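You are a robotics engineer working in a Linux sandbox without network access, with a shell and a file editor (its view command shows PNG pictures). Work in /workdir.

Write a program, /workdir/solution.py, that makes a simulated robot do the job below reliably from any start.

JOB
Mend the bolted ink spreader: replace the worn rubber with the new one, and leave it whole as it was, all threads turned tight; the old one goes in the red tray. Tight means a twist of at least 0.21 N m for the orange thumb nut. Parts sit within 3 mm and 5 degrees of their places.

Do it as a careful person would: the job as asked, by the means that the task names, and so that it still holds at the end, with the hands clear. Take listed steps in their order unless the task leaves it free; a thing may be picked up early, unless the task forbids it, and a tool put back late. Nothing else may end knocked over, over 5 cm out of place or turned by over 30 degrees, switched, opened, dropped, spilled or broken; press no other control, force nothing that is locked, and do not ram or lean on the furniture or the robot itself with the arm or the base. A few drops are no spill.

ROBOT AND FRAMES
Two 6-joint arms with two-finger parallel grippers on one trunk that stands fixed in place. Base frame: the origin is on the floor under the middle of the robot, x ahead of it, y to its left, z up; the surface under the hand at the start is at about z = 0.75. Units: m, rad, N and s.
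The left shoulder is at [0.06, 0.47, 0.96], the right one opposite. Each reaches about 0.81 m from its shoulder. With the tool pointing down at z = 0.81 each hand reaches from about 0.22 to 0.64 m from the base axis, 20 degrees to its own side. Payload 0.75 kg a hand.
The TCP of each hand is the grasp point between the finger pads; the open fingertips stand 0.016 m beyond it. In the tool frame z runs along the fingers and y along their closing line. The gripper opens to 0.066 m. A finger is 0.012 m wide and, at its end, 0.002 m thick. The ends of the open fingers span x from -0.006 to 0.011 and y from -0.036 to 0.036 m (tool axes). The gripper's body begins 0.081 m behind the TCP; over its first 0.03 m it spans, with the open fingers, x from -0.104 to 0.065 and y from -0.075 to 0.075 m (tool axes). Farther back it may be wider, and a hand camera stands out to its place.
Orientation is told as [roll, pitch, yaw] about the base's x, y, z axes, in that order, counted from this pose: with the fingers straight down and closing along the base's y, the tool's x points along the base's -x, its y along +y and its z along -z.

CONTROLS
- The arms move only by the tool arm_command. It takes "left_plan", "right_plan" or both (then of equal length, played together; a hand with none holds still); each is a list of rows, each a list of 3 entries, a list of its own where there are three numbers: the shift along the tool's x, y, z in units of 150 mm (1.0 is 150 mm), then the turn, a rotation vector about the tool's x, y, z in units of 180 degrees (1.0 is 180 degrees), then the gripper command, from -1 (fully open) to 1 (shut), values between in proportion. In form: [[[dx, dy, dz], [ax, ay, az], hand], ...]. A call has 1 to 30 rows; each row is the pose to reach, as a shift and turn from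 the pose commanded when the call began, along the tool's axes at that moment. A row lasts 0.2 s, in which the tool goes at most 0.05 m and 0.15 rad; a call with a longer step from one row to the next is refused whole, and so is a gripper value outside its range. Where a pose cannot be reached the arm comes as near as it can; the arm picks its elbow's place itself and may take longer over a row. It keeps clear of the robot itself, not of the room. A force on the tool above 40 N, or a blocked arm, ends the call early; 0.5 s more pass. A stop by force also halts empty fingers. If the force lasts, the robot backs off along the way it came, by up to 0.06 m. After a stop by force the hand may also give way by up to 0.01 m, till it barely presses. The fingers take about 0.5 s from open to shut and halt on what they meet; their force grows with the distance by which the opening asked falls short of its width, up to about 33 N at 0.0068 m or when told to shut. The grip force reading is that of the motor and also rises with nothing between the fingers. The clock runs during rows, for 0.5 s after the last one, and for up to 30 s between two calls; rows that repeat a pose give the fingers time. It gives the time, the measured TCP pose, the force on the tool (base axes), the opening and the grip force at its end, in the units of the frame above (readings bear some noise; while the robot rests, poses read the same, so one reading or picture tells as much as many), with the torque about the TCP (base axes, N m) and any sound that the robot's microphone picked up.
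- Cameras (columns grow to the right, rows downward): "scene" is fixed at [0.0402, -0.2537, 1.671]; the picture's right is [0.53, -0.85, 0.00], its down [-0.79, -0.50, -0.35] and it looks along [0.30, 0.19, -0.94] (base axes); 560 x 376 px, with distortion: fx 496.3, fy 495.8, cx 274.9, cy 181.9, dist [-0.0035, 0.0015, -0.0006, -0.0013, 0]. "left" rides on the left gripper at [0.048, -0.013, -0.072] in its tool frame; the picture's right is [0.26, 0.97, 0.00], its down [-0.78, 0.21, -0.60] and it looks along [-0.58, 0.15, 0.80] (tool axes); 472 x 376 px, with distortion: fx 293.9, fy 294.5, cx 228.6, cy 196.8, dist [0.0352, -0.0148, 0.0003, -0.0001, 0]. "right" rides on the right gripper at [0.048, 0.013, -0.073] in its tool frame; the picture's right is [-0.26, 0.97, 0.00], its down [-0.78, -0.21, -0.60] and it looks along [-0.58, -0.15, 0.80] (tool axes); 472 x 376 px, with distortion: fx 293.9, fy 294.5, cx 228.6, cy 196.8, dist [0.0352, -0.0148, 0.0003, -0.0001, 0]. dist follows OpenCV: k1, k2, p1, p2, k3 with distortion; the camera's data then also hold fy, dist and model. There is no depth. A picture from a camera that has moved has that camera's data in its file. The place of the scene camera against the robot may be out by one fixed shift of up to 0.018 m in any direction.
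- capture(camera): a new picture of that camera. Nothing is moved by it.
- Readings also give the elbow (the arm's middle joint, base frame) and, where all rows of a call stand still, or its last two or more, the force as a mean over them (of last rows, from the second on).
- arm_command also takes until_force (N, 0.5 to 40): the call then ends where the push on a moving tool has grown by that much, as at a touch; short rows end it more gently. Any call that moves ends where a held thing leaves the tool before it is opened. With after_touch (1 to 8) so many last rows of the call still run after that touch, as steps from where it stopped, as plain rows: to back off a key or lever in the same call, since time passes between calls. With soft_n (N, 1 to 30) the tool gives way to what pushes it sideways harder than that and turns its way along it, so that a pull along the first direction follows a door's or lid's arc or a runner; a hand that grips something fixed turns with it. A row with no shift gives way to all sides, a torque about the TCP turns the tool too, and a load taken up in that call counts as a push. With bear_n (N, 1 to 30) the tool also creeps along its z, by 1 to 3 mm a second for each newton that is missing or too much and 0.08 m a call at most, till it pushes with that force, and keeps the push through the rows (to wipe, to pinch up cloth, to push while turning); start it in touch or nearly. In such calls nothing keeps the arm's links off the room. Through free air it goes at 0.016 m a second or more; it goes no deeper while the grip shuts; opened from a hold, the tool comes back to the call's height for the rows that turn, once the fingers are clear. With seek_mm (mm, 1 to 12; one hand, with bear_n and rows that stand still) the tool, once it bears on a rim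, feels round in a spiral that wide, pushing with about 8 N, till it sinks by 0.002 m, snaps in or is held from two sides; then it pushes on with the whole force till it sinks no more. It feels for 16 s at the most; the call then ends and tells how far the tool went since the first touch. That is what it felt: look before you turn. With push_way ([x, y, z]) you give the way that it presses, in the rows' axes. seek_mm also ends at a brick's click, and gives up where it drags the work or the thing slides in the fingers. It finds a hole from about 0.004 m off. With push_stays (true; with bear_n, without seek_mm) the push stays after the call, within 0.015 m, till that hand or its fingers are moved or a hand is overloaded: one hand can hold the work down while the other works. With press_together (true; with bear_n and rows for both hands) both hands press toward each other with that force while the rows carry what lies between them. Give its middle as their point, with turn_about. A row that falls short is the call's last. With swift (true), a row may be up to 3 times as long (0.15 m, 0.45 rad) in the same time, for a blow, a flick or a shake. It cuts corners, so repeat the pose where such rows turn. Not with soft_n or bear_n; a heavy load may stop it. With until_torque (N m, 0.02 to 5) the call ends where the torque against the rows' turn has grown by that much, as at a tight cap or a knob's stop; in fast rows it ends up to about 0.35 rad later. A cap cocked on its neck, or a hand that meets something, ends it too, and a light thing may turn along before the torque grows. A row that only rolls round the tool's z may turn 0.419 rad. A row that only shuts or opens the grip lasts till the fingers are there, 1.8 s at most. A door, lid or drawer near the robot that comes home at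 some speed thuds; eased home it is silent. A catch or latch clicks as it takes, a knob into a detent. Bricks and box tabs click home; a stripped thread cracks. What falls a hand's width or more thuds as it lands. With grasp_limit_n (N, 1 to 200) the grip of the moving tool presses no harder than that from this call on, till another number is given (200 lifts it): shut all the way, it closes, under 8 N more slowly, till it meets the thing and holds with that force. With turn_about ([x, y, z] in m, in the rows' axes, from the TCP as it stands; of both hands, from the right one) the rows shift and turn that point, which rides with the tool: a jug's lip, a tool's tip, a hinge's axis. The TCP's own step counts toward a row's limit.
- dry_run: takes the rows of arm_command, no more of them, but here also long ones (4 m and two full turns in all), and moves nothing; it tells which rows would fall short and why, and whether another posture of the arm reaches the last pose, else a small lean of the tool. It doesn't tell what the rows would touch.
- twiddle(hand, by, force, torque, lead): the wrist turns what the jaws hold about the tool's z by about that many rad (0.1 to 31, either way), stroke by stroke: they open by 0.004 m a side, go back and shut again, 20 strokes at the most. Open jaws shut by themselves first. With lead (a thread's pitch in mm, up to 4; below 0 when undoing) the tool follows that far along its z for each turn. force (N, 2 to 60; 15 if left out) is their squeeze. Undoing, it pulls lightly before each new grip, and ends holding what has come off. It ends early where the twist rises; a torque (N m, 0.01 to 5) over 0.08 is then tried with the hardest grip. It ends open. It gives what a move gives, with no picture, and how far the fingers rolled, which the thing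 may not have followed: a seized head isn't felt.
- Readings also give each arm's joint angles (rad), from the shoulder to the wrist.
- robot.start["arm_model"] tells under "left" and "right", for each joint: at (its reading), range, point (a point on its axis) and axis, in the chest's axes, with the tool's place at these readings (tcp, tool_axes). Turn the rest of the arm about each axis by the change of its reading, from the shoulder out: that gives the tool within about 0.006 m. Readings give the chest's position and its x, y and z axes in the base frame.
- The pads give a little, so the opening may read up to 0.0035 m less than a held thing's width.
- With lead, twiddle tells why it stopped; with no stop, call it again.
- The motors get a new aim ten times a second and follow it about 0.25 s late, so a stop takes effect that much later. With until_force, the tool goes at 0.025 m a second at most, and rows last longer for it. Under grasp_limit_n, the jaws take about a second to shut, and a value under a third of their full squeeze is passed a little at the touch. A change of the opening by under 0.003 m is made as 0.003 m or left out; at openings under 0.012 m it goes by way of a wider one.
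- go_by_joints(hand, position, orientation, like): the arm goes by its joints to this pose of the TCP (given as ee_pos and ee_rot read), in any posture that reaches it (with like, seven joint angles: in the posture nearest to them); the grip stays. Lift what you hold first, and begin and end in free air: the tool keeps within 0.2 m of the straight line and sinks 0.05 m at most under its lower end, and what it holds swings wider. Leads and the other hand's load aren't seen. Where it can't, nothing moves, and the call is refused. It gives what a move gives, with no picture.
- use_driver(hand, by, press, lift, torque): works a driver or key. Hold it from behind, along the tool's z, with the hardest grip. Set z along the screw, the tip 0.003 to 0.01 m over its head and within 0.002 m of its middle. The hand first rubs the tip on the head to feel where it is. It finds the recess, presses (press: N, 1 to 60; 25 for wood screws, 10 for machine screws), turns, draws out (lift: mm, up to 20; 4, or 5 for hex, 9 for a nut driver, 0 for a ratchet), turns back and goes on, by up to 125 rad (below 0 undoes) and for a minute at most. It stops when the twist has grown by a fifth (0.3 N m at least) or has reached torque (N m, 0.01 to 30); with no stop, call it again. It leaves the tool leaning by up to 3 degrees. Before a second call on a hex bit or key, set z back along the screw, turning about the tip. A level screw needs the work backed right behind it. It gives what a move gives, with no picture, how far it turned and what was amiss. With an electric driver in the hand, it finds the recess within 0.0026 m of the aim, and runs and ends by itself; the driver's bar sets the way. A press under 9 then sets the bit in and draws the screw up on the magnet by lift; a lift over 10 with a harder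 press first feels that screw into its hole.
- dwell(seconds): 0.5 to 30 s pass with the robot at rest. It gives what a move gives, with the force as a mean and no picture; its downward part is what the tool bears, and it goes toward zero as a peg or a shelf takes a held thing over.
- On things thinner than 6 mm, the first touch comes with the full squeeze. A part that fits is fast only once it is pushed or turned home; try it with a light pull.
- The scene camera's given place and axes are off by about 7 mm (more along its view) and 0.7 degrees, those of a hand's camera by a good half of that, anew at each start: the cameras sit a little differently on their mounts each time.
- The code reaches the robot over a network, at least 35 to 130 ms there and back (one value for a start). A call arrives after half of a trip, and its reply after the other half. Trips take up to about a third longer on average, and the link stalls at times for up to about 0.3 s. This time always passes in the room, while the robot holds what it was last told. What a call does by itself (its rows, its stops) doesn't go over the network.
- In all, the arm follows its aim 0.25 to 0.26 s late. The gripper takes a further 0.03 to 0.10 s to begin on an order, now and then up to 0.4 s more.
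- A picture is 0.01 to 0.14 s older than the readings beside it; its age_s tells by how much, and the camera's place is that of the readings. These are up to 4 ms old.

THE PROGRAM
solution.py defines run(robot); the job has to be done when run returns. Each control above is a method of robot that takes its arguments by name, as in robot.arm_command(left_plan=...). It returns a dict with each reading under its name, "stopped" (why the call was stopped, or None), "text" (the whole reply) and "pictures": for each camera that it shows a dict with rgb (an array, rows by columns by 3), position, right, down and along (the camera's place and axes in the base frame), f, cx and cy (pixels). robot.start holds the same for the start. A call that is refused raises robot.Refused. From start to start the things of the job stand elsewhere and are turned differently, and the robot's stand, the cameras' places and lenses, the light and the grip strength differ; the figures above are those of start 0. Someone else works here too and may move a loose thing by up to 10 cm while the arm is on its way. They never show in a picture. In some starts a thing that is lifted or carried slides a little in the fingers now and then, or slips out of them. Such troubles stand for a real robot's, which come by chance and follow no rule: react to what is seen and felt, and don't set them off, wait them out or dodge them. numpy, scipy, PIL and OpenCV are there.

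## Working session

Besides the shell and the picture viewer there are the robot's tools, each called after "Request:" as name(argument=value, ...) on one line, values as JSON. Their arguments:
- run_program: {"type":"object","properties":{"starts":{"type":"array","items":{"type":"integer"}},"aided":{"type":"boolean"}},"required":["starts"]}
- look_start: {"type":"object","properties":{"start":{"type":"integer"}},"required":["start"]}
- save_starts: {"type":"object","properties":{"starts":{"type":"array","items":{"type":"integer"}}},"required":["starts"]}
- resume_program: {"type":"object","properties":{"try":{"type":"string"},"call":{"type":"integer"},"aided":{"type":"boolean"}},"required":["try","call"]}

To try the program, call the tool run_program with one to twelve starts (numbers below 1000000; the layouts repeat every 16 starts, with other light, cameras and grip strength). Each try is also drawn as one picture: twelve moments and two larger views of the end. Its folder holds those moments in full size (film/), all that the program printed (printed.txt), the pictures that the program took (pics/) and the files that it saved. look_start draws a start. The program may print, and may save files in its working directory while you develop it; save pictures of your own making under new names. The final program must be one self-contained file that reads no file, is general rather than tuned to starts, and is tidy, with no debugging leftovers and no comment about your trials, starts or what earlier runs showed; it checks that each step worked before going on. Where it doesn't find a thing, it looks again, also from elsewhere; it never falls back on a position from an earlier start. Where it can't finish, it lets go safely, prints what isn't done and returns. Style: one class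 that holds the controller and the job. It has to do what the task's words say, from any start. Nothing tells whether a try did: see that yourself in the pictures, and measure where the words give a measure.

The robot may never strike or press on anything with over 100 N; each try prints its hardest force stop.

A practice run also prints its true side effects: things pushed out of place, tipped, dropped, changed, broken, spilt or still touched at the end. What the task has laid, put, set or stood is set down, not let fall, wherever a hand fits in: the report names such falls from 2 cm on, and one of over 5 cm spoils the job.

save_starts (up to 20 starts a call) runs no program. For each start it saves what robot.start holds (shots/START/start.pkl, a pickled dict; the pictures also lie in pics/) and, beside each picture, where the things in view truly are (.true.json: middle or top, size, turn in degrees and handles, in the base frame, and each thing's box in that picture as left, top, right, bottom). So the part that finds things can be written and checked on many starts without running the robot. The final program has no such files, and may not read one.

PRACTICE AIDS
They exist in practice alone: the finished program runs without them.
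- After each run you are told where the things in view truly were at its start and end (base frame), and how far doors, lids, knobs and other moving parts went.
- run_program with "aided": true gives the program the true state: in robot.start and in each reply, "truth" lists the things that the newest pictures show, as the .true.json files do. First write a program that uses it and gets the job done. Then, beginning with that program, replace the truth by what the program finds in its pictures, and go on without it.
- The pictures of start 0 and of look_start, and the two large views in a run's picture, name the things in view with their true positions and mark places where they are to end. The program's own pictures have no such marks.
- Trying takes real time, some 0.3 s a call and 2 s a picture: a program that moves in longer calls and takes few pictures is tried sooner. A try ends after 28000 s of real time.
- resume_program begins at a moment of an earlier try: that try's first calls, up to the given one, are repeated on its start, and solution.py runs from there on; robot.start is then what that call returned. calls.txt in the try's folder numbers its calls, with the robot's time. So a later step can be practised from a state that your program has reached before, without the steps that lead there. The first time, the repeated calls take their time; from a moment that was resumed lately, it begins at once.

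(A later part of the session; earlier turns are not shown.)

```bash
cd /workdir/dev; cat build.py; ls e*.py; grep -l -i "probe\|twist" e*.py; tail -42 ../runs/048_start228/calls.txt | tr '\n' ';'; sed -n 120,230p c1_arm.py
```

```text
import sys,glob,os
os.chdir('/workdir/dev')
parts=['p1_geo.py','p2_vis.py','p3_shapes.py','p5_things.py','p4_kin.py']+sorted(glob.glob('c[0-9]*.py'))
s=''.join(open(p).read() for p in parts)
open('core.py','w').write(s)
if len(sys.argv)>1:
    if sys.argv[1]=='final': s+=open('z_run.py').read()
    else:
        s+=open('d0_log.py').read()+open(sys.argv[1]).read()
        s+='\nSTATE = %r\n'%(open(glob.glob('/workdir/runs/'+sys.argv[2])[0]).read() if len(sys.argv)>2 else None)
    open('/workdir/solution.py','w').write(s); compile(s,'s','exec')
e1.py
e10.py
e11.py
e12.py
e13.py
e14.py
e2.py
e20.py
e21.py
e22.py
e23.py
e24.py
e25.py
e26.py
e27.py
e28.py
e29.py
e3.py
e30.py
e4.py
e5.py
e6.py
e7.py
e8.py
e9.py
ed.py
321 585.8 s arm_command;322 587.0 s arm_command;323 588.4 s arm_command;324 591.8 s arm_command;325 593.1 s arm_command;326 595.1 s arm_command;327 596.3 s arm_command;328 602.5 s arm_command;329 603.7 s arm_command;330 605.1 s arm_command;331 608.5 s arm_command;332 609.9 s arm_command;333 611.3 s arm_command;334 612.9 s arm_command;335 614.7 s arm_command;336 615.9 s arm_command;337 619.9 s arm_command;338 621.3 s arm_command;339 622.9 s arm_command;340 624.3 s arm_command;341 624.4 s capture;342 625.7 s arm_command;343 626.5 s arm_command;344 628.7 s arm_command;345 630.2 s arm_command;346 631.6 s arm_command;347 633.0 s arm_command;348 634.2 s arm_command;349 635.0 s arm_command;350 635.7 s arm_command;351 636.5 s arm_command;352 637.3 s arm_command;353 638.1 s arm_command;354 639.3 s arm_command;355 640.7 s arm_command;356 642.3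 s arm_command;357 643.7 s arm_command;358 643.8 s capture;359 646.3 s arm_command;360 646.4 s capture;361 647.8 s arm_command;362 651.2 s arm_command;        aims += [aims[-1], aims[-1], path[-1]]
        self.command(arm, [gap(origin, forward(arm, aim)[0]) for aim in aims])

    def move(self, arm, target, stride=0.03):
        for _ in range(5):
            path = self.path_to(arm, target, stride)
            self.follow(arm, path[:24])
            if len(path) <= 24:
                return

    def settle(self, arm, target, aside=0.6 * MM, height=1.2 * MM, tries=6):
        """Inch onto a target, leaving small errors to the light joints; gives up if something is in the way."""
        scale, pressed = np.array([aside, aside, height, 0.012, 0.012, 0.007]), 0.0
        for attempt in range(tries):
            joints = self.joints(arm)
            frame, jacobian = true_forward(arm, joints)
            error = base_gap(frame, target) / scale
            pressed += error[2] * height
            if length(error[:2]) < 1 and np.abs(error[2:]).max() < 1 or attempt and pressed < -0.012:
                return
            matrix = np.vstack([jacobian / scale[:, None], np.diag([1, 2, 1, 0.5, 0.5, 0.3]) / 0.03])
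            step = np.linalg.lstsq(matrix, np.r_[error, np.zeros(6)], rcond=None)[0]
            self.follow(arm, [joints + 0.8 * step * min(1.0, 0.03 / np.abs(step).max())])

    def creep(self, arm, target, way):
        """Go along a way to the target in short steps that mend sideways errors; stops where it is blocked."""
        left = count = int(max(1, round(length(way) / (3.5 * MM))))
        halts, lagging = 4 * (way[2] < 0), False
        while left:
            joints = self.joints(arm)
            frame, jacobian = true_forward(arm, joints)
            step = 0.6 * base_gap(frame, shift(*-way * left / count) @ target)
            lagged, lagging = lagging, step[2] < -0.6 * 5.5 * MM
            if lagged and lagging:
                return
            if lagging:
                step[2] = -2 * MM
            elif halts and count - left < 3 and length(step[:2]) > 0.6 * 1.1 * MM:
                step[2], halts = max(step[2], 0), halts - 1
            else:
                step[:3], left = step[:3] + way / count, left - 1
            self.follow(arm, [joints + np.linalg.solve(jacobian, step)])

    def roll(self, arm, angle, pace=0.41, **options):
        """Turn the wrist alone."""
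        count = max(1, int(np.ceil(abs(angle) / pace)))
        return self.command(arm, [np.r_[np.zeros(5), angle * (i + 1) / count] for i in range(count)], **options)

    def bear(self, arm, sign):
        """Begin (+1) or cease (-1) to bear lightly on what the hand grips, with the shoulder alone."""
        joints = self.joints(arm)
        frame, jacobian = forward(arm, joints)
        lean = -sign * np.sign(jacobian[2, 1]) * BEARING
        self.command(arm, [gap(frame, forward(arm, joints + part * lean)[0]) for part in (1 / 3, 2 / 3, 1)])

    def open_to(self, arm, width):
        arm.held, arm.grip = None, float(np.clip(1 - 2 * width / 0.066, -1, 1))
        self.command(arm, [np.zeros(6)] * 3)

    def shut(self, arm, force=200):
        arm.grip = 1.0
        self.command(arm, [np.zeros(6)] * 3, grasp_limit_n=force)

    def raised(self, arm, target, height=CLEAR):
        """The target, lifted as far as needed for the fingertips and their load to be at this height."""
        points = np.array([(0, 0.033, 0.016), (0, -0.033, 0.016)])
        if arm.held:
            points = np.vstack([points, carry(arm.hold, arm.held.corners)])
        return shift(z=max(0.0, height - carry(target, points)[:, 2].min())) @ target

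    def draw_off(self, arm):
        """If the held part is on the posts, draw it up off them.

        The hand bears a little away from the robot: a handle dragged up that way falls back into its jig.
        """
        x, y, z = (inverse(self.spreader.frame) @ self.tool(arm) @ arm.hold)[:3, 3]
        if abs(x + 5 * MM) < 0.012 and abs(y) < 8 * MM and z < STUD_TOP:
            way = self.spreader.frame[:3, 2] * (STUD_TOP + 2 * MM - z)
            self.creep(arm, shift(*way) @ shift(x=1 * MM) @ self.tool(arm), way)

    def rise(self, arm):
        """Go straight up till the hand and its load clear the bench."""
        if arm.held:
            self.draw_off(arm)
        target = self.raised(arm, self.tool(arm))
        for _ in range(3):
            if target[2, 3] - self.tool(arm)[2, 3] > 4 * MM:
                self.move(arm, shift(z=2 * MM) @ target, 8 * MM if arm.held else 0.015)

    def travel(self, arm, target):
        """Go over the top of things to above the target, the other arm out of the way."""
        if self.working is not arm:
            self.park(self.other(arm))
            self.working = arm
        self.rise(arm)
        self.move(arm, self.raised(arm, target))

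    def other(self, arm):
        return self.arms["right" if arm.side == "left" else "left"]

    def park(self, arm):
        sign = 1 if arm.side == "left" else -1
        self.rise(arm)
        self.move(arm, arm.base @ hand_pose(0.3, 0.44 * sign, TABLE + 0.24, -0.5 * sign), 0.04)
```

```bash
cd /workdir; cmp solution.py bak/final_047.py && cat > solution.py <<'E'
import numpy as np
def run(robot):
    s = robot.start
    side = min(("left", "right"), key=lambda k: s[k + "_grip_width"])
    def show(tag, r):
        print(tag, "twist %.3f" % r[side + "_torque"][2], "yaw %.3f" % r[side + "_ee_rot"][2], "w %.4f" % r[side + "_grip_width"])
    def roll(a, g, **k):
        return robot.arm_command(**{side + "_plan": [[[0, 0, 0], [0, 0, a / np.pi], g]]}, **k)
    show("as left by the program", s)
    roll(0, -0.25); show("opened", roll(0, -0.25))
    roll(-0.3, -0.25)
    for _ in range(9):
        show("free air", roll(0.035, -0.25))
    roll(-0.03, -0.25)
    roll(0, 1, grasp_limit_n=200); show("gripped again", roll(0, 1))
    for _ in range(8):
        show("on nut", roll(0.025, 1))
E
```

```text
(no output)
```

Request:
resume_program(try="048_start228", call=353)

```text
start 228: the program ran to its end; ended at 657 s after 23 calls; force stops 0; side effects: sq nut is still touched; picture: runs/049_start228/film.png
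truly, at the start (base frame, m): new rubber middle [0.337, 0.268, 0.769], turned -141.0 degrees; clamp bar middle [0.405, -0.01, 0.789], turned -90.0 degrees; orange thumb nut middle [0.405, -0.01, 0.802], turned -90.0 degrees; worn rubber middle [0.394, -0.01, 0.779], turned -90.0 degrees; red tray top [0.369, -0.204, 0.754], turned -87.0 degrees; spares board middle [0.38, 0.27, 0.758], turned -87.0 degrees; red tray middle [0.369, -0.204, 0.764], turned -87.0 degrees; spreader handle middle [0.436, -0.01, 0.783], turned -90.0 degrees; spreader jig middle [0.425, -0.01, 0.762], turned -90.0 degrees; spreader leaflet middle [0.615, -0.044, 0.883], turned -88.0 degrees; foam offcut middle [0.635, 0.244, 0.752], its own corners [[0.558, 0.325, 0.752], [0.545, 0.182, 0.752], [0.709, 0.187, 0.752], [0.726, 0.284, 0.752]], 100% lying open; flowered cloth middle [0.643, 0.311, 0.753], its own corners [[0.535, 0.425, 0.753], [0.525, 0.222, 0.751], [0.739, 0.28, 0.756], [0.715, 0.372, 0.752]], 100% lying open; cloth scrap middle [0.526, 0.408, 0.751], its own corners [[0.499, 0.454, 0.751], [0.504, 0.391, 0.751], [0.543, 0.364, 0.751], [0.563, 0.424, 0.751]], 100% lying open; rubber band middle [0.458, -0.431, 0.751], turned -90.0 degrees
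truly, at the end (base frame, m): new rubber middle [0.395, -0.01, 0.779], turned -91.0 degrees; clamp bar middle [0.406, -0.01, 0.789], turned -91.0 degrees; orange thumb nut middle [0.405, -0.009, 0.802], turned -120.0 degrees; worn rubber middle [0.369, -0.204, 0.758], turned -177.0 degrees; red tray top [0.37, -0.203, 0.754], turned -87.0 degrees; spreader handle middle [0.436, -0.01, 0.784], turned -91.0 degrees; spreader jig middle [0.425, -0.01, 0.762], turned -90.0 degrees; red tray middle [0.37, -0.203, 0.764], turned -87.0 degrees; spreader leaflet middle [0.615, -0.044, 0.883], turned -88.0 degrees; spares board middle [0.38, 0.27, 0.758], turned -87.0 degrees; cloth scrap middle [0.526, 0.408, 0.751], its own corners [[0.499, 0.454, 0.751], [0.504, 0.391, 0.751], [0.543, 0.364, 0.751], [0.563, 0.424, 0.751]], 100% lying open; foam offcut middle [0.635, 0.244, 0.752], its own corners [[0.558, 0.325, 0.752], [0.545, 0.182, 0.752], [0.709, 0.187, 0.752], [0.726, 0.284, 0.752]], 100% lying open; flowered cloth middle [0.643, 0.311, 0.753], its own corners [[0.535, 0.425, 0.753], [0.525, 0.222, 0.751], [0.739, 0.28, 0.756], [0.715, 0.372, 0.752]], 100% lying open
as left by the program twist 0.470 yaw 0.733 w 0.0248
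opened twist 0.030 yaw 0.681 w 0.0410
free air twist -0.030 yaw 0.942 w 0.0410
free air twist 0.030 yaw 0.909 w 0.0410
free air twist -0.010 yaw 0.878 w 0.0410
free air twist 0.000 yaw 0.843 w 0.0410
free air twist -0.020 yaw 0.808 w 0.0410
free air twist 0.010 yaw 0.775 w 0.0410
free air twist 0.010 yaw 0.740 w 0.0410
free air twist 0.010 yaw 0.703 w 0.0410
free air twist -0.010 yaw 0.668 w 0.0410
gripped again twist 0.030 yaw 0.688 w 0.0252
on nut twist 0.110 yaw 0.688 w 0.0252
on nut twist 0.310 yaw 0.682 w 0.0252
on nut twist 0.460 yaw 0.677 w 0.0252
on nut twist 0.600 yaw 0.660 w 0.0252
on nut twist 0.530 yaw 0.632 w 0.0252
on nut twist 0.500 yaw 0.606 w 0.0252
on nut twist 0.620 yaw 0.588 w 0.0252
on nut twist 0.340 yaw 0.533 w 0.0252
```

```bash
cd /workdir; cp solution.py dev/probe_twist.py; cp bak/final_047.py solution.py; cmp solution.py runs/048_start228/solution.py && echo restored
```

```text
restored
```

```bash
cd /workdir; cmp solution.py bak/final_047.py && cmp solution.py runs/047_start204/solution.py && echo "same as tested"; head -16 solution.py; tail -5 solution.py; awk 'length>120' solution.py | wc -l; grep -n -i "truth\|open(\|pickle\|debug\|todo\|trial\|start [0-9]\|imwrite" solution.py; python3 - <<'E'
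import ast,re
s=open('/workdir/solution.py').read(); t=ast.parse(s)
names=[n.name for n in ast.walk(t) if isinstance(n,(ast.FunctionDef,ast.ClassDef))]+[x.id for n in t.body if isinstance(n,ast.Assign) for x in ast.walk(n.targets[0]) if isinstance(x,ast.Name)]
print('unused:',[n for n in names if len(re.findall(r'\b'+n+r'\b',s))<2]); print([n.name for n in t.body if isinstance(n,ast.ClassDef)])
E
cat runs/04[78]_start*/printed.txt | sort | uniq -c; grep -l Mishap runs/04[78]_start*/printed.txt
```

```text
same as tested
"""Mend the bolted ink spreader: nut off, bar off, worn rubber to the red tray, new rubber on, bar on, nut tight.

Things are found by laying their edges on the cameras' pictures. Each arm's model is first fitted to views of the
spreader, every part is measured in the hand that holds it, and every step is checked and begun anew after a mishap.
"""
from contextlib import suppress
from types import SimpleNamespace

import cv2
import numpy as np
from scipy.optimize import least_squares
from scipy.spatial.transform import Rotation

MM = 0.001


            print("The spreader is mended and the worn rubber lies in the red tray.")


def run(robot):
    SpreaderRepair(robot).mend()
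0
unused: ['__init__']
['Trouble', 'SpreaderRepair']
      5 Mishap: the clamp bar does not get down to its place on the spreader
      1 Mishap: the right arm was stopped: stopped in row 4 (right hand): the held thing left the tool; the commanded pose is now the measured one
      1 Mishap: the right arm was stopped: stopped in row 5 (right hand): the held thing left the tool; the commanded pose is now the measured one
      3 Mishap: the thumb nut does not get down to its place on the spreader
      1 Mishap: the thumb nut has moved
     24 The spreader is mended and the worn rubber lies in the red tray.
runs/047_start212/printed.txt
runs/047_start216/printed.txt
runs/047_start217/printed.txt
runs/048_start225/printed.txt
runs/048_start226/printed.txt
runs/048_start227/printed.txt
```

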